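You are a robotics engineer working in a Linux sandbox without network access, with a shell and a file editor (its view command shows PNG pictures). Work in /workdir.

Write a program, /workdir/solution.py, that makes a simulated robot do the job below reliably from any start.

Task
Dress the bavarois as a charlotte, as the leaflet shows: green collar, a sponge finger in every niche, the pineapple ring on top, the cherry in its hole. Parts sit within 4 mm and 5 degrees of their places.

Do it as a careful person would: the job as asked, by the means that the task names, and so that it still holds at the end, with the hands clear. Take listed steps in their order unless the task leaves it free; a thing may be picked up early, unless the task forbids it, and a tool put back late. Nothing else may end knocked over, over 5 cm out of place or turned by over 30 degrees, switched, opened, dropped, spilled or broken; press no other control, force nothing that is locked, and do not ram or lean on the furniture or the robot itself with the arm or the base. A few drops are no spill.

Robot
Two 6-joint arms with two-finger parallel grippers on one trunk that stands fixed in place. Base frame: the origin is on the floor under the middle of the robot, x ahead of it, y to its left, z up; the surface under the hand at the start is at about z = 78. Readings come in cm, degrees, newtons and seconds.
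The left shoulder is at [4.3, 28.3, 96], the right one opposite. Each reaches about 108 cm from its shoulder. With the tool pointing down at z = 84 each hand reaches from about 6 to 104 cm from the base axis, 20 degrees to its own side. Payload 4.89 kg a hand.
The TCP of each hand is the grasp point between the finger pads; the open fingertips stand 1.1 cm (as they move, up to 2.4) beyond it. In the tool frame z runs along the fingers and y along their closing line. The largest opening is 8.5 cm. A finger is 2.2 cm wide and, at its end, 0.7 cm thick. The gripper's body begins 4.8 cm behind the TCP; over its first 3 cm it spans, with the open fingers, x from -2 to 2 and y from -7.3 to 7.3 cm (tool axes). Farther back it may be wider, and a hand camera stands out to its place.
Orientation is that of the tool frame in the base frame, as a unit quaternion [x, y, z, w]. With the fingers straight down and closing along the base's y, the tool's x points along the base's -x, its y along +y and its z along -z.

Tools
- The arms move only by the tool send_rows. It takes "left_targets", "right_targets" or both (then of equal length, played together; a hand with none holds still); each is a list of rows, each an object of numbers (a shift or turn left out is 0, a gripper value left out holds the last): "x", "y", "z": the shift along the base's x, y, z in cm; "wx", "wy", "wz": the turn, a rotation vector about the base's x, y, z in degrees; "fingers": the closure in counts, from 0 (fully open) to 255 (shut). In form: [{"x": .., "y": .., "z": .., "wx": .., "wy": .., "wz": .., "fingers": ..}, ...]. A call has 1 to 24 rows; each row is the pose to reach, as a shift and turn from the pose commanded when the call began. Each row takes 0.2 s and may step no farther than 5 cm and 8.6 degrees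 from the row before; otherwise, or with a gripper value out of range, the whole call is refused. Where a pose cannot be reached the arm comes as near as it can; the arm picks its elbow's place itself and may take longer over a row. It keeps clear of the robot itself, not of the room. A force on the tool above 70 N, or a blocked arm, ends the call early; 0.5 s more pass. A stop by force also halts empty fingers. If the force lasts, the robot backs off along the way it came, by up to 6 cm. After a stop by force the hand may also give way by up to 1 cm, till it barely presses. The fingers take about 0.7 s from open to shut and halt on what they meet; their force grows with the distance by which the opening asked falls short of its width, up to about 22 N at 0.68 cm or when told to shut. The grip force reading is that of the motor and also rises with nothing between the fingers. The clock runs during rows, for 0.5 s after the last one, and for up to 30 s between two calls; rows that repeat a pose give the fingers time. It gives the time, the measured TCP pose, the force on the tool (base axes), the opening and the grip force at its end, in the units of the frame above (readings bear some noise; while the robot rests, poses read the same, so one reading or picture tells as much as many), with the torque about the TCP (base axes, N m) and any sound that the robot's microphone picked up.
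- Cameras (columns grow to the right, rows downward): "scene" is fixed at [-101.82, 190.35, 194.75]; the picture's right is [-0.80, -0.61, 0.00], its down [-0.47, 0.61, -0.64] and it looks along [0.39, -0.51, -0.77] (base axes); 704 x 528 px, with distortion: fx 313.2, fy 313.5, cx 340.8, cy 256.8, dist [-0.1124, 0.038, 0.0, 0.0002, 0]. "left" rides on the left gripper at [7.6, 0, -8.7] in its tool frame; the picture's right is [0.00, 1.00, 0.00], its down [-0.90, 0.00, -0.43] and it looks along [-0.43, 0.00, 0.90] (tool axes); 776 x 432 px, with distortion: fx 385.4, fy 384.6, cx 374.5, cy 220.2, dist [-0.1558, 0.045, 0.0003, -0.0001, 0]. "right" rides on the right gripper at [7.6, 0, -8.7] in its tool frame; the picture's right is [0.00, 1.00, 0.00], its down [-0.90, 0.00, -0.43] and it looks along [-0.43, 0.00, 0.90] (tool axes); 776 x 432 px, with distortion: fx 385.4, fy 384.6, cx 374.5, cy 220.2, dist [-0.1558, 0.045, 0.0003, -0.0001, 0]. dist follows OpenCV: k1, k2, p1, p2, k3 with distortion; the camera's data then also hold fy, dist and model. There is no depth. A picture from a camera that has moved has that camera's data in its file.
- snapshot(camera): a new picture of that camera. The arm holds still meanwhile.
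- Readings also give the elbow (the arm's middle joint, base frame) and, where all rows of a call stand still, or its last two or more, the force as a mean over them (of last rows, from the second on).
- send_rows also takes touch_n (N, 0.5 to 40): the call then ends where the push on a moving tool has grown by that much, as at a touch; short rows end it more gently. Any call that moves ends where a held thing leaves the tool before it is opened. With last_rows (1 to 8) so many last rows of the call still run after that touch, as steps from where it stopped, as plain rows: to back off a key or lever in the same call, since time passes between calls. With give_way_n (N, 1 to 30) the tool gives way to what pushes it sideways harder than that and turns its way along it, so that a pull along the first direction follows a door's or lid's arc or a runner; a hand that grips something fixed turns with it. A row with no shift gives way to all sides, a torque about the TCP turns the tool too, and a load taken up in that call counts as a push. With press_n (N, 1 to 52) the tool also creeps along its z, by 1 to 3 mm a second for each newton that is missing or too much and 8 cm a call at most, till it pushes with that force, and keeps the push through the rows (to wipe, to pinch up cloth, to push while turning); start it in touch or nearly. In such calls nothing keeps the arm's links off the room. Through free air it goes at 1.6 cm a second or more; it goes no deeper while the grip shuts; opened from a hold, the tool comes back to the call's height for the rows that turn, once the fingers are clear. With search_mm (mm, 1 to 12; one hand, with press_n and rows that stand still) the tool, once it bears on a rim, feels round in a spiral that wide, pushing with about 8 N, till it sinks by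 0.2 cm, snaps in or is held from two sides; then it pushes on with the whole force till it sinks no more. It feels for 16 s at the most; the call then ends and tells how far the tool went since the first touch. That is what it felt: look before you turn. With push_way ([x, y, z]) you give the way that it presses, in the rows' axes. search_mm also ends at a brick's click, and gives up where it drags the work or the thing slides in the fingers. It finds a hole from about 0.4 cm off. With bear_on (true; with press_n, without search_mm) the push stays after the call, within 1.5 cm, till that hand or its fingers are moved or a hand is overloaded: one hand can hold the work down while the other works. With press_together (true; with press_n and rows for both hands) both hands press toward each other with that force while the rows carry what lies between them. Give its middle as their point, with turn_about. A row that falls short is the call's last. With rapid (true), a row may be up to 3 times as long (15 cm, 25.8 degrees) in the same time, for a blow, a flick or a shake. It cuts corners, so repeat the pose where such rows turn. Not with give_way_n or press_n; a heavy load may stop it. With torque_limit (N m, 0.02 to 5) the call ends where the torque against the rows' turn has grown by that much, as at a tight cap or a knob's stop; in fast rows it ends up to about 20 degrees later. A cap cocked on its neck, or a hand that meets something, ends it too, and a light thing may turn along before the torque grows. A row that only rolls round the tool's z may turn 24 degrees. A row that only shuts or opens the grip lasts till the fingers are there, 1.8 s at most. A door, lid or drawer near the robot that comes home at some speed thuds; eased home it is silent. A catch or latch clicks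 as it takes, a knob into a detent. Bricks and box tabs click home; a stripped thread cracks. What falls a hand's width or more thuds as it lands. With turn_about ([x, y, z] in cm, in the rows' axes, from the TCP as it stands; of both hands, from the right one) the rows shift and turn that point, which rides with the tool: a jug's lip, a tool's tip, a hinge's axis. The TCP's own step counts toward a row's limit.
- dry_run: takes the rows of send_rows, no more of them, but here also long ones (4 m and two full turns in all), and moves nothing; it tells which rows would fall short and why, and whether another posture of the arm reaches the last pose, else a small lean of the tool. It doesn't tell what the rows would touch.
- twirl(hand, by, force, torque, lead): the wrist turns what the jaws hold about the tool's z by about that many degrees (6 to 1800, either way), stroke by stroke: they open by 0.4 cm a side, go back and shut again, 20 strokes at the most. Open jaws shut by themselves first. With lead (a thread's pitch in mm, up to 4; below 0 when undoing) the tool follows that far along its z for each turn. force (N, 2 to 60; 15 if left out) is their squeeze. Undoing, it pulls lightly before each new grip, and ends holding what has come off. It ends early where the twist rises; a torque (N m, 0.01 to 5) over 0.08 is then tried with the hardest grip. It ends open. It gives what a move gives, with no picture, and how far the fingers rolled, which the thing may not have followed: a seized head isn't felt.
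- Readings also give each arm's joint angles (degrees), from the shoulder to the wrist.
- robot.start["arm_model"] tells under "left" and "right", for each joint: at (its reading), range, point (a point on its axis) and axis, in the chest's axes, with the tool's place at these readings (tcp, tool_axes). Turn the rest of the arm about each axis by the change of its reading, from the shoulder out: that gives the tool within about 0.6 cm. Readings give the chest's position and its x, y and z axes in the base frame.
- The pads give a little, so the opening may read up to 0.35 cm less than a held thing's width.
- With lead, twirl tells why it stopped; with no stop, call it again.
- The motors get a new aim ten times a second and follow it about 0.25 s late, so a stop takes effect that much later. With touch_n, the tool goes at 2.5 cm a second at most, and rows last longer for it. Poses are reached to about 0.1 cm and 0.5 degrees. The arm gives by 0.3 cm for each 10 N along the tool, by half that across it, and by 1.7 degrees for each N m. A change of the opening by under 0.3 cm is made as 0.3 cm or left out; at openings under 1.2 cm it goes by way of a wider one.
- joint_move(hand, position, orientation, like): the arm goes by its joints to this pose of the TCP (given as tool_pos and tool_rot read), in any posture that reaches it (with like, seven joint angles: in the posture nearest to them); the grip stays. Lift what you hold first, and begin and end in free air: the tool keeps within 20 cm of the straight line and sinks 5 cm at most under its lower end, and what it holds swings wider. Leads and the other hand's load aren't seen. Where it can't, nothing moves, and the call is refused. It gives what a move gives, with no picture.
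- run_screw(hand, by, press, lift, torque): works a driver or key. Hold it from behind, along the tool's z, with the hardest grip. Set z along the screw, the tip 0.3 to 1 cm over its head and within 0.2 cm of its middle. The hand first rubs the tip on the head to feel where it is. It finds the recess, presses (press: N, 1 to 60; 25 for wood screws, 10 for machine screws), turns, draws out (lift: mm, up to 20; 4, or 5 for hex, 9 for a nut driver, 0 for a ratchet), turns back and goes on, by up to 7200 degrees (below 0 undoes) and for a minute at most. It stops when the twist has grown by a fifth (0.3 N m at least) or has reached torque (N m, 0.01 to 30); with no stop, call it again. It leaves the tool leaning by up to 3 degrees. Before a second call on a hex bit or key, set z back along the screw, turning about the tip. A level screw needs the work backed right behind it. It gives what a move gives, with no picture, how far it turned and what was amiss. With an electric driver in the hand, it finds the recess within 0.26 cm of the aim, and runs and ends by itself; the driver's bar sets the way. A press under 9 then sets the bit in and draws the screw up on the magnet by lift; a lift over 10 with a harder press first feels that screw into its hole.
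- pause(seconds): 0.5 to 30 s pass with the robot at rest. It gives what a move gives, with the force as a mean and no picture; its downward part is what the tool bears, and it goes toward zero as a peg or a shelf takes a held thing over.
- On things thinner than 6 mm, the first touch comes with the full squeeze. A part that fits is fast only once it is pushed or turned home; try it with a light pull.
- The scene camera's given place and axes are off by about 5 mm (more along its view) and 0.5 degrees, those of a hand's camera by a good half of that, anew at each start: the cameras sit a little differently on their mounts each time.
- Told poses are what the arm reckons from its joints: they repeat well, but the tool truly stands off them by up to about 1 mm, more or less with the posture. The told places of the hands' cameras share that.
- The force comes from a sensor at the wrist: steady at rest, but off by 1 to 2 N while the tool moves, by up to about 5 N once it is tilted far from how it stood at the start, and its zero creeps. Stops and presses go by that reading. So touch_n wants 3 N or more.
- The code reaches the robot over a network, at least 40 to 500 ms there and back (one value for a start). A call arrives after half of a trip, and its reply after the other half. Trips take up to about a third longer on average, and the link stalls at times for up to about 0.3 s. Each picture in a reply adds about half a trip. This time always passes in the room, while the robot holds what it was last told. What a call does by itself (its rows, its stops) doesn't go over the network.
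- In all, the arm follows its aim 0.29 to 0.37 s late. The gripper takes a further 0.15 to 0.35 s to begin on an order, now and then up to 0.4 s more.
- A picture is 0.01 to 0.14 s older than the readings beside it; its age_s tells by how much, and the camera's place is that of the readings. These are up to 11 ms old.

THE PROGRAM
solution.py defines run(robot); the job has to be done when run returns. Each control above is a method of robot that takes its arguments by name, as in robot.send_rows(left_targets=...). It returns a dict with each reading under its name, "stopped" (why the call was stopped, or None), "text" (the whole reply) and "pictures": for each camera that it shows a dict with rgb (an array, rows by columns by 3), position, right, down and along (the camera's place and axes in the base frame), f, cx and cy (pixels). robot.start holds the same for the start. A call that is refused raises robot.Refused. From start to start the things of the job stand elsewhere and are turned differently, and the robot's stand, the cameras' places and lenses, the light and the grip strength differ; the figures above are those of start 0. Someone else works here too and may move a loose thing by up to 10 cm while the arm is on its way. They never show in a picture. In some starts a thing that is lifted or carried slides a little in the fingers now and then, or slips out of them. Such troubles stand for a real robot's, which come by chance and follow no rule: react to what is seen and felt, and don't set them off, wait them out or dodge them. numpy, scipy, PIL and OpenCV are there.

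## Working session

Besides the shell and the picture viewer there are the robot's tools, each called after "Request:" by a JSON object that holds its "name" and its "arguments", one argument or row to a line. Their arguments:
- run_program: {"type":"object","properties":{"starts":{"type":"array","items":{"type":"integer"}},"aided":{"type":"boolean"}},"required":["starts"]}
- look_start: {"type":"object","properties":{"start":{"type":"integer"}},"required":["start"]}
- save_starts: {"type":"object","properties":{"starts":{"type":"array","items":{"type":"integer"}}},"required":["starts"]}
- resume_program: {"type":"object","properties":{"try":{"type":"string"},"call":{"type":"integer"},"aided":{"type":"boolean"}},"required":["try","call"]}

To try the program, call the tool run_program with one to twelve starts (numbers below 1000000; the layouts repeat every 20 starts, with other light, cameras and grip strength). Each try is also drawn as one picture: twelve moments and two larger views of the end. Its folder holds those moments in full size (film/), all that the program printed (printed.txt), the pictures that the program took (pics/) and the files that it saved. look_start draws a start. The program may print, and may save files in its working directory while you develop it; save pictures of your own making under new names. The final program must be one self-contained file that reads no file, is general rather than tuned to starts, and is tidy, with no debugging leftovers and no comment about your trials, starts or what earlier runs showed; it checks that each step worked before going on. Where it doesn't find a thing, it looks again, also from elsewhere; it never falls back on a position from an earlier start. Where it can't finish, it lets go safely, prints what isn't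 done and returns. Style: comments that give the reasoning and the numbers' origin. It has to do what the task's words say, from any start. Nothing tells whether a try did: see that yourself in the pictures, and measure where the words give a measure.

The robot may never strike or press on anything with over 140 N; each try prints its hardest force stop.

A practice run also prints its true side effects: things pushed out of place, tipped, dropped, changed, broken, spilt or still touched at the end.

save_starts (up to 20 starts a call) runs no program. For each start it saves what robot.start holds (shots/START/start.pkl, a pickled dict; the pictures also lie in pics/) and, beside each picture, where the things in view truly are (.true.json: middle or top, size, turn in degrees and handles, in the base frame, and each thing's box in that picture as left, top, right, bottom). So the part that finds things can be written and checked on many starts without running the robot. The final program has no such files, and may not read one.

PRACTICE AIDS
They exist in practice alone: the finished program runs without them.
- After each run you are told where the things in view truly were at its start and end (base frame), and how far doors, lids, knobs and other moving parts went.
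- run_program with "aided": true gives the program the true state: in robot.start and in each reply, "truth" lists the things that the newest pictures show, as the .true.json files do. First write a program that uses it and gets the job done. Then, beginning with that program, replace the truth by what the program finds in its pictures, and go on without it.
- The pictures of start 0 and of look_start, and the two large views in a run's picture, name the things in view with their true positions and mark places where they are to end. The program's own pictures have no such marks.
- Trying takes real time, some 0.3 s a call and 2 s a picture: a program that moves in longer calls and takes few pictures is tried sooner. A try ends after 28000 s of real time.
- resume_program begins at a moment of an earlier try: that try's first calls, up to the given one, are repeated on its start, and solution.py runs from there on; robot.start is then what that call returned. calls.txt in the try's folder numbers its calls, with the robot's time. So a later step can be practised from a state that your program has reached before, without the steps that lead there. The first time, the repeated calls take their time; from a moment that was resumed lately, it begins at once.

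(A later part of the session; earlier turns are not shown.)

Request:
{"name": "run_program", "arguments": {
  "starts": [100,101,102,103,104,105,106,107,108,109]
}}

```text
start 100: the program ran to its end; ended at 812 s after 428 calls; force stops 0; side effects: none; picture: runs/021_start100/film.png
truly, at the start (base frame, cm): bavarois dish middle [65.2, -5.4, 81.4], turned -91.0 degrees; sponge finger middle [55.5, 27.1, 83.0], turned -82.0 degrees; sponge finger middle [56.2, 22.6, 83.0], turned -82.0 degrees; sponge finger middle [56.8, 18.0, 83.0], turned -82.0 degrees; sponge finger middle [57.5, 13.5, 83.0], turned -82.0 degrees; sponge finger middle [58.2, 8.9, 83.0], turned -82.0 degrees; sponge finger middle [61.1, 27.9, 83.0], turned -82.0 degrees; sponge finger middle [61.7, 23.4, 83.0], turned -82.0 degrees; sponge finger middle [62.4, 18.8, 83.0], turned -82.0 degrees; sponge finger middle [63.0, 14.3, 83.0], turned -82.0 degrees; sponge finger middle [63.7, 9.7, 83.0], turned -82.0 degrees; green collar middle [64.3, -43.1, 79.9], turned 75.0 degrees; pineapple ring middle [66.0, -22.6, 79.6], turned 84.0 degrees; cocktail cherry middle [49.1, -4.7, 79.0], turned 137.0 degrees; biscuit holder middle [59.6, 18.4, 79.5], turned -82.0 degrees; garnish board middle [60.0, -32.9, 78.5], turned -95.0 degrees
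truly, at the end (base frame, cm): bavarois dish middle [65.2, -5.2, 81.4], turned -91.0 degrees; sponge finger middle [70.7, -7.1, 83.1], turned -109.0 degrees; sponge finger middle [68.8, -0.6, 83.1], turned -37.0 degrees; sponge finger middle [61.9, -0.5, 83.1], turned -145.0 degrees; sponge finger middle [59.7, -6.9, 83.1], turned -73.0 degrees; sponge finger middle [61.8, -9.9, 83.1], turned -37.0 degrees; sponge finger middle [65.2, -11.1, 83.1], turned -1.0 degrees; sponge finger middle [68.6, -9.9, 83.1], turned -145.0 degrees; sponge finger middle [70.8, -3.6, 83.1], turned -73.0 degrees; sponge finger middle [65.3, 0.5, 83.1], turned 0.0 degrees; sponge finger middle [59.7, -3.3, 83.1], turned -109.0 degrees; green collar middle [65.2, -5.3, 81.9], turned 76.0 degrees; pineapple ring middle [65.2, -5.3, 85.5], turned 83.0 degrees; cocktail cherry middle [65.3, -5.3, 85.9], turned 135.0 degrees; garnish board middle [60.0, -32.9, 78.5], turned -95.0 degrees; biscuit holder middle [59.6, 18.4, 79.5], turned -82.0 degrees
truly, parts that move: kitchen scale tare button slides from 0 (shut) to 2 (open) mm: -0 at the start, -0 to -0 on the way, -0 at the end; blender speed dial turns from 0 (shut) to 135 (open) degrees: 0 at the start, 0 to 0 on the way, 0 at the end
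All parts are on the charlotte.

start 101: the program ran to its end; ended at 734 s after 425 calls; force stops 0; side effects: none; picture: runs/021_start101/film.png
truly, at the start (base frame, cm): bavarois dish middle [63.7, -2.9, 81.4], turned -93.0 degrees; sponge finger middle [57.4, 31.6, 83.0], turned -95.0 degrees; sponge finger middle [57.0, 27.1, 83.0], turned -95.0 degrees; sponge finger middle [56.6, 22.5, 83.0], turned -95.0 degrees; sponge finger middle [56.2, 17.9, 83.0], turned -95.0 degrees; sponge finger middle [55.8, 13.3, 83.0], turned -95.0 degrees; sponge finger middle [62.9, 31.2, 83.0], turned -95.0 degrees; sponge finger middle [62.5, 26.6, 83.0], turned -95.0 degrees; sponge finger middle [62.2, 22.0, 83.0], turned -95.0 degrees; sponge finger middle [61.8, 17.4, 83.0], turned -95.0 degrees; sponge finger middle [61.4, 12.8, 83.0], turned -95.0 degrees; green collar middle [56.5, -42.1, 80.1], turned -37.0 degrees; pineapple ring middle [62.6, -21.7, 79.6], turned -96.0 degrees; cocktail cherry middle [46.2, 2.8, 79.0], turned -44.0 degrees; kitchen scale tare button middle [75.4, 26.5, 79.9], slid to -0.0 (shut 0.0, open 0.2); biscuit holder middle [59.4, 22.2, 79.5], turned -95.0 degrees
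truly, at the end (base frame, cm): bavarois dish middle [63.7, -2.7, 81.4], turned -93.0 degrees; sponge finger middle [66.9, -7.5, 83.1], turned -147.0 degrees; sponge finger middle [69.3, -1.1, 83.1], turned -75.0 degrees; sponge finger middle [63.9, 3.1, 83.1], turned -2.0 degrees; sponge finger middle [58.3, -0.6, 83.1], turned -110.0 degrees; sponge finger middle [60.0, -7.2, 83.1], turned -39.0 degrees; sponge finger middle [63.4, -8.4, 83.1], turned -2.0 degrees; sponge finger middle [69.1, -4.6, 83.1], turned -110.0 degrees; sponge finger middle [67.3, 1.8, 83.1], turned -39.0 degrees; sponge finger middle [60.5, 2.1, 83.1], turned -147.0 degrees; sponge finger middle [58.0, -4.2, 83.1], turned -75.0 degrees; green collar middle [63.7, -2.7, 81.9], turned -38.0 degrees; pineapple ring middle [63.7, -2.7, 85.5], turned -96.0 degrees; cocktail cherry middle [63.7, -2.7, 85.9], turned -46.0 degrees; garnish board middle [58.2, -30.1, 78.5], turned -96.0 degrees; biscuit holder middle [59.4, 22.2, 79.5], turned -95.0 degrees
truly, parts that move: kitchen scale tare button slides from 0 (shut) to 2 (open) mm: -0 at the start, -0 to -0 on the way, -0 at the end; blender speed dial turns from 0 (shut) to 135 (open) degrees: 0 at the start, 0 to 0 on the way, 0 at the end; pulse button slides from 0 (shut) to 3 (open) mm: -0 at the start, -0 to -0 on the way, -0 at the end
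All parts are on the charlotte.

start 102: the program ran to its end; ended at 1135 s after 610 calls; force stops 0; side effects: none; picture: runs/021_start102/film.png
truly, at the start (base frame, cm): bavarois dish middle [71.0, -2.0, 81.4], turned -85.0 degrees; sponge finger middle [66.7, 31.7, 83.0], turned -90.0 degrees; sponge finger middle [66.7, 27.1, 83.0], turned -90.0 degrees; sponge finger middle [66.7, 22.5, 83.0], turned -90.0 degrees; sponge finger middle [66.7, 17.9, 83.0], turned -90.0 degrees; sponge finger middle [66.7, 13.3, 83.0], turned -90.0 degrees; sponge finger middle [72.3, 31.7, 83.0], turned -90.0 degrees; sponge finger middle [72.3, 27.1, 83.0], turned -90.0 degrees; sponge finger middle [72.3, 22.5, 83.0], turned -90.0 degrees; sponge finger middle [72.3, 17.9, 83.0], turned -90.0 degrees; sponge finger middle [72.3, 13.3, 83.0], turned -90.0 degrees; green collar middle [66.4, -40.1, 80.1], turned -37.0 degrees; pineapple ring middle [79.6, -20.9, 79.2], turned 164.0 degrees; cocktail cherry middle [57.4, -20.6, 79.0], turned 6.0 degrees; garnish board middle [68.9, -28.9, 78.5], turned -91.0 degrees; biscuit holder middle [69.5, 22.5, 79.5], turned -90.0 degrees
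truly, at the end (base frame, cm): bavarois dish middle [71.0, -1.8, 81.4], turned -85.0 degrees; sponge finger middle [76.7, -3.0, 83.1], turned -103.0 degrees; sponge finger middle [74.0, 3.2, 83.1], turned -31.0 degrees; sponge finger middle [67.2, 2.6, 83.1], turned -139.0 degrees; sponge finger middle [65.8, -4.0, 83.1], turned -67.0 degrees; sponge finger middle [68.2, -6.7, 83.1], turned -31.0 degrees; sponge finger middle [71.6, -7.4, 83.1], turned -175.0 degrees; sponge finger middle [74.9, -6.1, 83.1], turned -139.0 degrees; sponge finger middle [76.4, 0.5, 83.1], turned -67.0 degrees; sponge finger middle [70.6, 4.0, 83.1], turned -175.0 degrees; sponge finger middle [65.4, -0.5, 83.1], turned -103.0 degrees; green collar middle [71.1, -1.8, 81.9], turned -37.0 degrees; pineapple ring middle [71.1, -1.8, 85.5], turned 179.0 degrees; cocktail cherry middle [71.2, -1.8, 85.9], turned 61.0 degrees; garnish board middle [68.9, -28.9, 78.5], turned -91.0 degrees; biscuit holder middle [69.5, 22.5, 79.5], turned -90.0 degrees
truly, parts that move: kitchen scale tare button slides from 0 (shut) to 2 (open) mm: -0 at the start, -0 to -0 on the way, -0 at the end; blender speed dial turns from 0 (shut) to 135 (open) degrees: 0 at the start, 0 to 0 on the way, 0 at the end; pulse button slides from 0 (shut) to 3 (open) mm: -0 at the start, -0 to -0 on the way, -0 at the end
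All parts are on the charlotte.

start 103: the program ran to its end; ended at 794 s after 461 calls; force stops 0; side effects: none; picture: runs/021_start103/film.png
truly, at the start (base frame, cm): bavarois dish middle [71.3, 0.2, 81.4], turned -90.0 degrees; sponge finger middle [66.7, 31.7, 83.0], turned -90.0 degrees; sponge finger middle [66.7, 27.1, 83.0], turned -90.0 degrees; sponge finger middle [66.7, 22.5, 83.0], turned -90.0 degrees; sponge finger middle [66.7, 17.9, 83.0], turned -90.0 degrees; sponge finger middle [66.7, 13.3, 83.0], turned -90.0 degrees; sponge finger middle [72.3, 31.7, 83.0], turned -90.0 degrees; sponge finger middle [72.3, 27.1, 83.0], turned -90.0 degrees; sponge finger middle [72.3, 22.5, 83.0], turned -90.0 degrees; sponge finger middle [72.3, 17.9, 83.0], turned -90.0 degrees; sponge finger middle [72.3, 13.3, 83.0], turned -90.0 degrees; green collar middle [74.1, -40.5, 80.0], turned -7.0 degrees; pineapple ring middle [78.4, -21.9, 79.6], turned -77.0 degrees; cocktail cherry middle [58.0, -20.4, 79.0], turned -102.0 degrees; biscuit holder middle [69.5, 22.5, 79.5], turned -90.0 degrees; kitchen scale tare button middle [85.4, 26.5, 79.9], slid to -0.0 (shut 0.0, open 0.2)
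truly, at the end (base frame, cm): bavarois dish middle [71.3, 0.2, 81.4], turned -90.0 degrees; sponge finger middle [76.8, -1.6, 83.1], turned -108.0 degrees; sponge finger middle [74.7, 4.9, 83.1], turned -35.0 degrees; sponge finger middle [67.9, 5.0, 83.1], turned -144.0 degrees; sponge finger middle [65.6, -1.5, 83.1], turned -72.0 degrees; sponge finger middle [67.9, -4.5, 83.1], turned -36.0 degrees; sponge finger middle [71.4, -5.6, 83.1], turned 0.0 degrees; sponge finger middle [74.8, -4.4, 83.1], turned -144.0 degrees; sponge finger middle [76.9, 2.0, 83.1], turned -71.0 degrees; sponge finger middle [71.3, 6.1, 83.1], turned -180.0 degrees; sponge finger middle [65.7, 2.1, 83.1], turned -108.0 degrees; green collar middle [71.3, 0.2, 81.9], turned -7.0 degrees; pineapple ring middle [71.2, 0.3, 85.5], turned -76.0 degrees; cocktail cherry middle [71.3, 0.2, 85.9], turned -100.0 degrees; biscuit holder middle [69.5, 22.5, 79.5], turned -90.0 degrees
truly, parts that move: kitchen scale tare button slides from 0 (shut) to 2 (open) mm: -0 at the start, -0 to -0 on the way, -0 at the end; blender speed dial turns from 0 (shut) to 135 (open) degrees: 0 at the start, 0 to 0 on the way, 0 at the end
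All parts are on the charlotte.

start 104: the program ran to its end; ended at 861 s after 440 calls; force stops 0; side effects: none; picture: runs/021_start104/film.png
truly, at the start (base frame, cm): bavarois dish middle [58.5, -6.5, 81.4], turned -90.0 degrees; sponge finger middle [51.7, 26.7, 83.0], turned -90.0 degrees; sponge finger middle [51.7, 22.1, 83.0], turned -90.0 degrees; sponge finger middle [51.7, 17.5, 83.0], turned -90.0 degrees; sponge finger middle [51.7, 12.9, 83.0], turned -90.0 degrees; sponge finger middle [51.7, 8.3, 83.0], turned -90.0 degrees; sponge finger middle [57.3, 26.7, 83.0], turned -90.0 degrees; sponge finger middle [57.3, 22.1, 83.0], turned -90.0 degrees; sponge finger middle [57.3, 17.5, 83.0], turned -90.0 degrees; sponge finger middle [57.3, 12.9, 83.0], turned -90.0 degrees; sponge finger middle [57.3, 8.3, 83.0], turned -90.0 degrees; green collar middle [47.6, -37.4, 80.1], turned 180.0 degrees; pineapple ring middle [54.9, -24.0, 79.6], turned 95.0 degrees; cocktail cherry middle [46.5, -10.7, 79.0], turned 55.0 degrees; garnish board middle [51.1, -35.0, 78.5], turned -88.0 degrees; biscuit holder middle [54.5, 17.5, 79.5], turned -90.0 degrees
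truly, at the end (base frame, cm): bavarois dish middle [58.5, -6.4, 81.4], turned -90.0 degrees; sponge finger middle [62.0, -11.1, 83.1], turned -144.0 degrees; sponge finger middle [64.1, -4.6, 83.1], turned -72.0 degrees; sponge finger middle [55.2, -1.7, 83.1], turned -144.0 degrees; sponge finger middle [53.1, -8.2, 83.1], turned -72.0 degrees; sponge finger middle [55.1, -11.1, 83.1], turned -36.0 degrees; sponge finger middle [58.6, -12.1, 83.1], turned 180.0 degrees; sponge finger middle [63.9, -8.2, 83.1], turned -108.0 degrees; sponge finger middle [61.9, -1.8, 83.1], turned -36.0 degrees; sponge finger middle [58.6, -0.7, 83.1], turned 0.0 degrees; sponge finger middle [53.0, -4.5, 83.1], turned -108.0 degrees; green collar middle [58.5, -6.4, 81.9], turned -179.0 degrees; pineapple ring middle [58.4, -6.4, 85.5], turned 96.0 degrees; cocktail cherry middle [58.5, -6.4, 85.9], turned 56.0 degrees; garnish board middle [51.1, -35.0, 78.5], turned -88.0 degrees; biscuit holder middle [54.5, 17.5, 79.5], turned -90.0 degrees
truly, parts that move: blender speed dial turns from 0 (shut) to 135 (open) degrees: 0 at the start, 0 to 0 on the way, 0 at the end; kitchen scale tare button slides from 0 (shut) to 2 (open) mm: -0 at the start, -0 to -0 on the way, -0 at the end
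All parts are on the charlotte.

start 105: the program ran to its end; ended at 817 s after 449 calls; force stops 0; side effects: none; picture: runs/021_start105/film.png
truly, at the start (base frame, cm): bavarois dish middle [62.2, -6.3, 81.4], turned -99.0 degrees; sponge finger middle [56.6, 27.1, 83.0], turned -88.0 degrees; sponge finger middle [56.7, 22.5, 83.0], turned -88.0 degrees; sponge finger middle [56.9, 17.9, 83.0], turned -88.0 degrees; sponge finger middle [57.0, 13.3, 83.0], turned -88.0 degrees; sponge finger middle [57.2, 8.7, 83.0], turned -88.0 degrees; sponge finger middle [62.2, 27.2, 83.0], turned -88.0 degrees; sponge finger middle [62.3, 22.6, 83.0], turned -88.0 degrees; sponge finger middle [62.5, 18.1, 83.0], turned -88.0 degrees; sponge finger middle [62.6, 13.5, 83.0], turned -88.0 degrees; sponge finger middle [62.8, 8.9, 83.0], turned -88.0 degrees; green collar middle [59.6, -44.9, 80.1], turned -106.0 degrees; pineapple ring middle [68.7, -26.7, 79.6], turned -49.0 degrees; cocktail cherry middle [53.2, -23.7, 80.0], turned -45.0 degrees; biscuit holder middle [59.7, 18.0, 79.5], turned -88.0 degrees; garnish board middle [60.2, -35.3, 78.5], turned -89.0 degrees
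truly, at the end (base frame, cm): bavarois dish middle [62.3, -6.1, 81.4], turned -99.0 degrees; sponge finger middle [67.4, -8.7, 83.1], turned -117.0 degrees; sponge finger middle [66.3, -2.0, 83.1], turned -45.0 degrees; sponge finger middle [59.6, -0.9, 83.1], turned -153.0 degrees; sponge finger middle [56.6, -7.0, 83.1], turned -81.0 degrees; sponge finger middle [58.1, -10.2, 83.1], turned -45.0 degrees; sponge finger middle [61.3, -11.8, 83.1], turned -9.0 degrees; sponge finger middle [64.9, -11.3, 83.1], turned -153.0 degrees; sponge finger middle [68.0, -5.3, 83.1], turned -81.0 degrees; sponge finger middle [63.1, -0.4, 83.1], turned -10.0 degrees; sponge finger middle [57.1, -3.4, 83.1], turned -117.0 degrees; green collar middle [62.4, -6.1, 81.9], turned -107.0 degrees; pineapple ring middle [62.2, -6.1, 85.5], turned -34.0 degrees; cocktail cherry middle [62.3, -6.1, 85.9], turned -44.0 degrees; garnish board middle [60.2, -35.3, 78.5], turned -89.0 degrees; biscuit holder middle [59.7, 18.0, 79.5], turned -88.0 degrees
truly, parts that move: blender speed dial turns from 0 (shut) to 135 (open) degrees: 0 at the start, 0 to 0 on the way, 0 at the end; kitchen scale tare button slides from 0 (shut) to 2 (open) mm: -0 at the start, -0 to -0 on the way, -0 at the end
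All parts are on the charlotte.

start 106: the program ran to its end; ended at 833 s after 457 calls; force stops 0; side effects: none; picture: runs/021_start106/film.png
truly, at the start (base frame, cm): bavarois dish middle [56.9, 4.4, 81.4], turned -88.0 degrees; sponge finger middle [51.9, 36.4, 83.0], turned -91.0 degrees; sponge finger middle [51.8, 31.8, 83.0], turned -91.0 degrees; sponge finger middle [51.8, 27.2, 83.0], turned -91.0 degrees; sponge finger middle [51.7, 22.6, 83.0], turned -91.0 degrees; sponge finger middle [51.6, 18.0, 83.0], turned -91.0 degrees; sponge finger middle [57.5, 36.3, 83.0], turned -91.0 degrees; sponge finger middle [57.4, 31.7, 83.0], turned -91.0 degrees; sponge finger middle [57.4, 27.1, 83.0], turned -91.0 degrees; sponge finger middle [57.3, 22.5, 83.0], turned -91.0 degrees; sponge finger middle [57.2, 17.9, 83.0], turned -91.0 degrees; green collar middle [59.1, -32.4, 80.1], turned -135.0 degrees; pineapple ring middle [60.8, -13.2, 79.6], turned -47.0 degrees; cocktail cherry middle [42.8, 8.0, 79.0], turned -83.0 degrees; kitchen scale tare button middle [70.4, 31.5, 79.9], slid to -0.0 (shut 0.0, open 0.2); kitchen scale middle [79.0, 37.0, 78.9], turned -90.0 degrees
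truly, at the end (base frame, cm): bavarois dish middle [56.9, 4.5, 81.4], turned -88.0 degrees; sponge finger middle [60.5, 0.0, 83.1], turned -142.0 degrees; sponge finger middle [62.3, 6.5, 83.1], turned -70.0 degrees; sponge finger middle [56.8, 10.4, 83.1], turned -178.0 degrees; sponge finger middle [51.4, 6.2, 83.1], turned -106.0 degrees; sponge finger middle [53.8, -0.3, 83.1], turned -34.0 degrees; sponge finger middle [57.2, -1.2, 83.1], turned -178.0 degrees; sponge finger middle [62.6, 3.0, 83.1], turned -106.0 degrees; sponge finger middle [60.2, 9.3, 83.1], turned -34.0 degrees; sponge finger middle [53.4, 9.2, 83.1], turned -142.0 degrees; sponge finger middle [51.4, 2.6, 83.1], turned -70.0 degrees; green collar middle [57.0, 4.4, 81.9], turned -135.0 degrees; pineapple ring middle [56.9, 4.5, 85.5], turned -46.0 degrees; biscuit holder middle [54.6, 27.2, 79.5], turned -91.0 degrees; garnish board middle [55.9, -22.9, 78.5], turned -81.0 degrees
truly, parts that move: kitchen scale tare button slides from 0 (shut) to 2 (open) mm: -0 at the start, -0 to -0 on the way, -0 at the end; blender speed dial turns from 0 (shut) to 135 (open) degrees: 0 at the start, 0 to 0 on the way, 0 at the end
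All parts are on the charlotte.

start 107: the program ran to its end; ended at 799 s after 453 calls; force stops 0; side effects: none; picture: runs/021_start107/film.png
truly, at the start (base frame, cm): bavarois dish middle [64.5, -11.1, 81.4], turned -90.0 degrees; sponge finger middle [56.7, 21.7, 83.0], turned -90.0 degrees; sponge finger middle [56.7, 17.1, 83.0], turned -90.0 degrees; sponge finger middle [56.7, 12.5, 83.0], turned -90.0 degrees; sponge finger middle [56.7, 7.9, 83.0], turned -90.0 degrees; sponge finger middle [56.7, 3.3, 83.0], turned -90.0 degrees; sponge finger middle [62.3, 21.7, 83.0], turned -90.0 degrees; sponge finger middle [62.3, 17.1, 83.0], turned -90.0 degrees; sponge finger middle [62.3, 12.5, 83.0], turned -90.0 degrees; sponge finger middle [62.3, 7.9, 83.0], turned -90.0 degrees; sponge finger middle [62.3, 3.3, 83.0], turned -90.0 degrees; green collar middle [53.9, -47.0, 79.9], turned 33.0 degrees; pineapple ring middle [51.8, -26.9, 79.6], turned -128.0 degrees; cocktail cherry middle [70.3, -28.1, 79.0], turned -9.0 degrees; garnish board middle [59.0, -37.5, 78.5], turned -90.0 degrees; biscuit holder middle [59.5, 12.5, 79.5], turned -90.0 degrees
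truly, at the end (base frame, cm): bavarois dish middle [64.5, -11.0, 81.4], turned -90.0 degrees; sponge finger middle [70.0, -12.8, 83.1], turned -109.0 degrees; sponge finger middle [67.9, -6.4, 83.1], turned -36.0 degrees; sponge finger middle [61.1, -6.2, 83.1], turned -144.0 degrees; sponge finger middle [58.8, -12.7, 83.1], turned -73.0 degrees; sponge finger middle [61.0, -15.7, 83.1], turned -37.0 degrees; sponge finger middle [64.5, -16.8, 83.1], turned -1.0 degrees; sponge finger middle [67.8, -15.8, 83.1], turned -144.0 degrees; sponge finger middle [69.9, -9.4, 83.1], turned -72.0 degrees; sponge finger middle [64.6, -5.3, 83.1], turned 0.0 degrees; sponge finger middle [59.0, -9.1, 83.1], turned -108.0 degrees; green collar middle [64.5, -11.1, 81.9], turned 32.0 degrees; pineapple ring middle [64.5, -11.1, 85.5], turned -128.0 degrees; cocktail cherry middle [64.5, -11.1, 85.9], turned -9.0 degrees; garnish board middle [59.0, -37.5, 78.5], turned -90.0 degrees; biscuit holder middle [59.5, 12.5, 79.5], turned -90.0 degrees
truly, parts that move: kitchen scale tare button slides from 0 (shut) to 2 (open) mm: -0 at the start, -0 to -0 on the way, -0 at the end; pulse button slides from 0 (shut) to 3 (open) mm: -0 at the start, -0 to -0 on the way, -0 at the end
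All parts are on the charlotte.

start 108: the program ran to its end; ended at 969 s after 447 calls; force stops 0; side effects: none; picture: runs/021_start108/film.png
truly, at the start (base frame, cm): bavarois dish middle [63.3, -11.7, 81.4], turned -88.0 degrees; sponge finger middle [56.7, 21.7, 83.0], turned -90.0 degrees; sponge finger middle [56.7, 17.1, 83.0], turned -90.0 degrees; sponge finger middle [56.7, 12.5, 83.0], turned -90.0 degrees; sponge finger middle [56.7, 7.9, 83.0], turned -90.0 degrees; sponge finger middle [56.7, 3.3, 83.0], turned -90.0 degrees; sponge finger middle [62.3, 21.7, 83.0], turned -90.0 degrees; sponge finger middle [62.3, 17.1, 83.0], turned -90.0 degrees; sponge finger middle [62.3, 12.5, 83.0], turned -90.0 degrees; sponge finger middle [62.3, 7.9, 83.0], turned -90.0 degrees; sponge finger middle [62.3, 3.3, 83.0], turned -90.0 degrees; green collar middle [66.1, -45.5, 80.1], turned 101.0 degrees; pineapple ring middle [67.9, -28.9, 79.6], turned -119.0 degrees; cocktail cherry middle [49.8, -14.6, 79.0], turned 148.0 degrees; biscuit holder middle [59.5, 12.5, 79.5], turned -90.0 degrees; garnish board middle [61.5, -38.6, 78.5], turned -84.0 degrees
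truly, at the end (base frame, cm): bavarois dish middle [63.3, -11.5, 81.4], turned -88.0 degrees; sponge finger middle [69.0, -13.1, 83.1], turned -106.0 degrees; sponge finger middle [66.6, -6.8, 83.1], turned -35.0 degrees; sponge finger middle [59.9, -7.0, 83.1], turned -142.0 degrees; sponge finger middle [57.8, -13.5, 83.1], turned -70.0 degrees; sponge finger middle [60.0, -16.3, 83.1], turned -35.0 degrees; sponge finger middle [63.5, -17.3, 83.1], turned -179.0 degrees; sponge finger middle [67.0, -16.1, 83.1], turned -143.0 degrees; sponge finger middle [68.8, -9.6, 83.1], turned -70.0 degrees; sponge finger middle [63.2, -5.7, 83.1], turned -179.0 degrees; sponge finger middle [57.7, -9.9, 83.1], turned -107.0 degrees; green collar middle [63.3, -11.6, 81.9], turned 100.0 degrees; pineapple ring middle [63.3, -11.5, 85.5], turned -120.0 degrees; cocktail cherry middle [63.3, -11.6, 85.9], turned 149.0 degrees; garnish board middle [61.5, -38.6, 78.5], turned -84.0 degrees; biscuit holder middle [59.5, 12.5, 79.5], turned -90.0 degrees
truly, parts that move: kitchen scale tare button slides from 0 (shut) to 2 (open) mm: -0 at the start, -0 to -0 on the way, -0 at the end; blender speed dial turns from 0 (shut) to 135 (open) degrees: 0 at the start, 0 to 0 on the way, 0 at the end
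All parts are on the charlotte.

start 109: the program ran to its end; ended at 1144 s after 644 calls; force stops 0; side effects: none; picture: runs/021_start109/film.png
truly, at the start (base frame, cm): bavarois dish middle [63.5, -1.5, 81.4], turned -90.0 degrees; sponge finger middle [56.7, 31.6, 83.0], turned -91.0 degrees; sponge finger middle [56.6, 27.0, 83.0], turned -91.0 degrees; sponge finger middle [56.5, 22.4, 83.0], turned -91.0 degrees; sponge finger middle [56.5, 17.8, 83.0], turned -91.0 degrees; sponge finger middle [56.4, 13.2, 83.0], turned -91.0 degrees; sponge finger middle [62.3, 31.5, 83.0], turned -91.0 degrees; sponge finger middle [62.2, 26.9, 83.0], turned -91.0 degrees; sponge finger middle [62.1, 22.3, 83.0], turned -91.0 degrees; sponge finger middle [62.1, 17.7, 83.0], turned -91.0 degrees; sponge finger middle [62.0, 13.1, 83.0], turned -91.0 degrees; green collar middle [62.0, -38.2, 80.1], turned 130.0 degrees; pineapple ring middle [48.6, 4.6, 78.6], turned 170.0 degrees; cocktail cherry middle [74.5, -19.4, 79.0], turned -68.0 degrees; garnish board middle [61.3, -29.5, 78.5], turned -100.0 degrees; biscuit holder middle [59.3, 22.3, 79.5], turned -91.0 degrees
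truly, at the end (base frame, cm): bavarois dish middle [63.5, -1.5, 81.4], turned -90.0 degrees; sponge finger middle [66.8, -6.1, 83.1], turned -144.0 degrees; sponge finger middle [69.0, 0.2, 83.1], turned -71.0 degrees; sponge finger middle [60.2, 3.1, 83.1], turned -144.0 degrees; sponge finger middle [58.1, -3.3, 83.1], turned -72.0 degrees; sponge finger middle [60.0, -6.2, 83.1], turned -35.0 degrees; sponge finger middle [63.4, -7.2, 83.1], turned 1.0 degrees; sponge finger middle [69.1, -3.4, 83.1], turned -108.0 degrees; sponge finger middle [66.9, 3.1, 83.1], turned -35.0 degrees; sponge finger middle [63.5, 4.2, 83.1], turned -180.0 degrees; sponge finger middle [57.9, 0.2, 83.1], turned -108.0 degrees; green collar middle [63.5, -1.6, 81.9], turned 130.0 degrees; pineapple ring middle [63.4, -1.5, 85.5], turned 168.0 degrees; cocktail cherry middle [63.5, -1.5, 85.9], turned 9.0 degrees; biscuit holder middle [59.3, 22.3, 79.5], turned -91.0 degrees; garnish board middle [61.3, -29.5, 78.5], turned -100.0 degrees
truly, parts that move: kitchen scale tare button slides from 0 (shut) to 2 (open) mm: -0 at the start, -0 to -0 on the way, -0 at the end; blender speed dial turns from 0 (shut) to 135 (open) degrees: 0 at the start, 0 to 0 on the way, 0 at the end
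All parts are on the charlotte.
```

```bash
cd /workdir && cat > chk.py <<'E'
import numpy as np,sys
def chk(name,s):
    # dish x y yaw | 10 x (x y yaw) | collar x y | ring x y | cherry x y
    P=[np.array(p.split(),float) for p in s.split('|')]; c=P[0][:2]; F=P[1].reshape(-1,3); o=[]; ks=set()
    for x,y,w in F:
        k=round((np.degrees(np.arctan2(y-c[1],x-c[0]))-P[0][2])/36); ks.add(k%10); b=P[0][2]+36*k
        o.append((np.hypot(*((x,y)-c-5.75*np.array([np.cos(np.radians(b)),np.sin(np.radians(b))]))),abs((w-b)%180-90)))
    print(name,'niches',len(ks),'finger max',np.max(o,0).round(2),'collar/ring/cherry',[round(float(np.hypot(*(p-c))),2) for p in P[2:]])
for l in sys.stdin:
    if ':' in l: chk(*l.split(':'))
E
python chk.py <<'E'
100:65.2 -5.2 -91|70.7 -7.1 -109 68.8 -0.6 -37 61.9 -0.5 -145 59.7 -6.9 -73 61.8 -9.9 -37 65.2 -11.1 -1 68.6 -9.9 -145 70.8 -3.6 -73 65.3 0.5 0 59.7 -3.3 -109|65.2 -5.3|65.2 -5.3|65.3 -5.3
101:63.7 -2.7 -93|66.9 -7.5 -147 69.3 -1.1 -75 63.9 3.1 -2 58.3 -0.6 -110 60.0 -7.2 -39 63.4 -8.4 -2 69.1 -4.6 -110 67.3 1.8 -39 60.5 2.1 -147 58.0 -4.2 -75|63.7 -2.7|63.7 -2.7|63.7 -2.7
102:71.0 -1.8 -85|76.7 -3.0 -103 74.0 3.2 -31 67.2 2.6 -139 65.8 -4.0 -67 68.2 -6.7 -31 71.6 -7.4 -175 74.9 -6.1 -139 76.4 0.5 -67 70.6 4.0 -175 65.4 -0.5 -103|71.1 -1.8|71.1 -1.8|71.2 -1.8
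103:71.3 0.2 -90|76.8 -1.6 -108 74.7 4.9 -35 67.9 5.0 -144 65.6 -1.5 -72 67.9 -4.5 -36 71.4 -5.6 0 74.8 -4.4 -144 76.9 2.0 -71 71.3 6.1 -180 65.7 2.1 -108|71.3 0.2|71.2 0.3|71.3 0.2
104:58.5 -6.4 -90|62.0 -11.1 -144 64.1 -4.6 -72 55.2 -1.7 -144 53.1 -8.2 -72 55.1 -11.1 -36 58.6 -12.1 180 63.9 -8.2 -108 61.9 -1.8 -36 58.6 -0.7 0 53.0 -4.5 -108|58.5 -6.4|58.4 -6.4|58.5 -6.4
105:62.3 -6.1 -99|67.4 -8.7 -117 66.3 -2.0 -45 59.6 -0.9 -153 56.6 -7.0 -81 58.1 -10.2 -45 61.3 -11.8 -9 64.9 -11.3 -153 68.0 -5.3 -81 63.1 -0.4 -10 57.1 -3.4 -117|62.4 -6.1|62.2 -6.1|62.3 -6.1
106:56.9 4.5 -88|60.5 0.0 -142 62.3 6.5 -70 56.8 10.4 -178 51.4 6.2 -106 53.8 -0.3 -34 57.2 -1.2 -178 62.6 3.0 -106 60.2 9.3 -34 53.4 9.2 -142 51.4 2.6 -70|57.0 4.4|56.9 4.5
107:64.5 -11.0 -90|70.0 -12.8 -109 67.9 -6.4 -36 61.1 -6.2 -144 58.8 -12.7 -73 61.0 -15.7 -37 64.5 -16.8 -1 67.8 -15.8 -144 69.9 -9.4 -72 64.6 -5.3 0 59.0 -9.1 -108|64.5 -11.1|64.5 -11.1|64.5 -11.1
108:63.3 -11.5 -88|69.0 -13.1 -106 66.6 -6.8 -35 59.9 -7.0 -142 57.8 -13.5 -70 60.0 -16.3 -35 63.5 -17.3 -179 67.0 -16.1 -143 68.8 -9.6 -70 63.2 -5.7 -179 57.7 -9.9 -107|63.3 -11.6|63.3 -11.5|63.3 -11.6
109:63.5 -1.5 -90|66.8 -6.1 -144 69.0 0.2 -71 60.2 3.1 -144 58.1 -3.3 -72 60.0 -6.2 -35 63.4 -7.2 1 69.1 -3.4 -108 66.9 3.1 -35 63.5 4.2 -180 57.9 0.2 -108|63.5 -1.6|63.4 -1.5|63.5 -1.5
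E
cat > ends.py <<'E'
"""A sheet of each try's last close picture of the cherry (from above) and one from the side."""
import cv2,glob,sys,numpy as np
ims=[]
for d in sorted(glob.glob(f'runs/{sys.argv[1]}_*')):
    fs=sorted(glob.glob(d+'/pics/*_right.png'))
    a=cv2.imread(fs[-1])[:, 160:592]; b=cv2.imread(fs[-3])[120:320,275:475]
    im=np.hstack([cv2.resize(a,(240,240),interpolation=cv2.INTER_AREA),cv2.resize(b,(240,240),interpolation=cv2.INTER_CUBIC)])
    im=(255*(im/255.)**0.75).astype(np.uint8); cv2.putText(im,d.split('start')[1],(4,18),0,0.6,(255,255,255),2); ims.append(im)
while len(ims)%3: ims.append(ims[0]*0)
cv2.imwrite('a.png',np.vstack([np.hstack(ims[i:i+3]) for i in range(0,len(ims),3)]))
E
python ends.py 021; ls runs/021_start106/pics | wc -l; grep -il "thud" runs/021_*/calls.txt; head -c 600 runs/021_start106/calls.txt
```

```text
100 niches 10 finger max [0.18 1.  ] collar/ring/cherry [0.1, 0.1, 0.14]
101 niches 10 finger max [0.16 1.  ] collar/ring/cherry [0.0, 0.0, 0.0]
102 niches 10 finger max [0.16 0.  ] collar/ring/cherry [0.1, 0.1, 0.2]
103 niches 10 finger max [0.24 1.  ] collar/ring/cherry [0.0, 0.14, 0.0]
104 niches 10 finger max [0.13 0.  ] collar/ring/cherry [0.0, 0.1, 0.0]
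105 niches 10 finger max [0.14 1.  ] collar/ring/cherry [0.1, 0.1, 0.0]
106 niches 10 finger max [0.19 0.  ] collar/ring/cherry [0.14, 0.0]
107 niches 10 finger max [0.24 1.  ] collar/ring/cherry [0.1, 0.1, 0.1]
108 niches 10 finger max [0.17 1.  ] collar/ring/cherry [0.1, 0.0, 0.1]
109 niches 10 finger max [0.18 1.  ] collar/ring/cherry [0.1, 0.1, 0.0]
194
1 4.0 s send_rows
2 7.6 s send_rows
3 9.1 s send_rows
4 9.2 s snapshot
5 12.5 s send_rows
6 16.1 s send_rows
7 17.5 s send_rows
8 17.6 s snapshot
9 20.5 s send_rows
10 21.9 s send_rows
11 22.1 s snapshot
12 25.8 s send_rows
13 27.2 s send_rows
14 27.3 s snapshot
15 30.2 s send_rows
16 31.6 s send_rows
17 31.7 s snapshot
18 42.2 s send_rows
19 46.2 s send_rows
20 47.6 s send_rows
21 47.7 s snapshot
22 50.2 s send_rows
23 51.6 s send_rows
24 51.8 s snapshot
25 54.5 s send_rows
26 55.9 s send_rows
27 56.0 s snapshot
28 57.5 s send_rows
29 60.1 s send_rows
30 61.5 s send_rows
31 61.6 s snapshot
32
```

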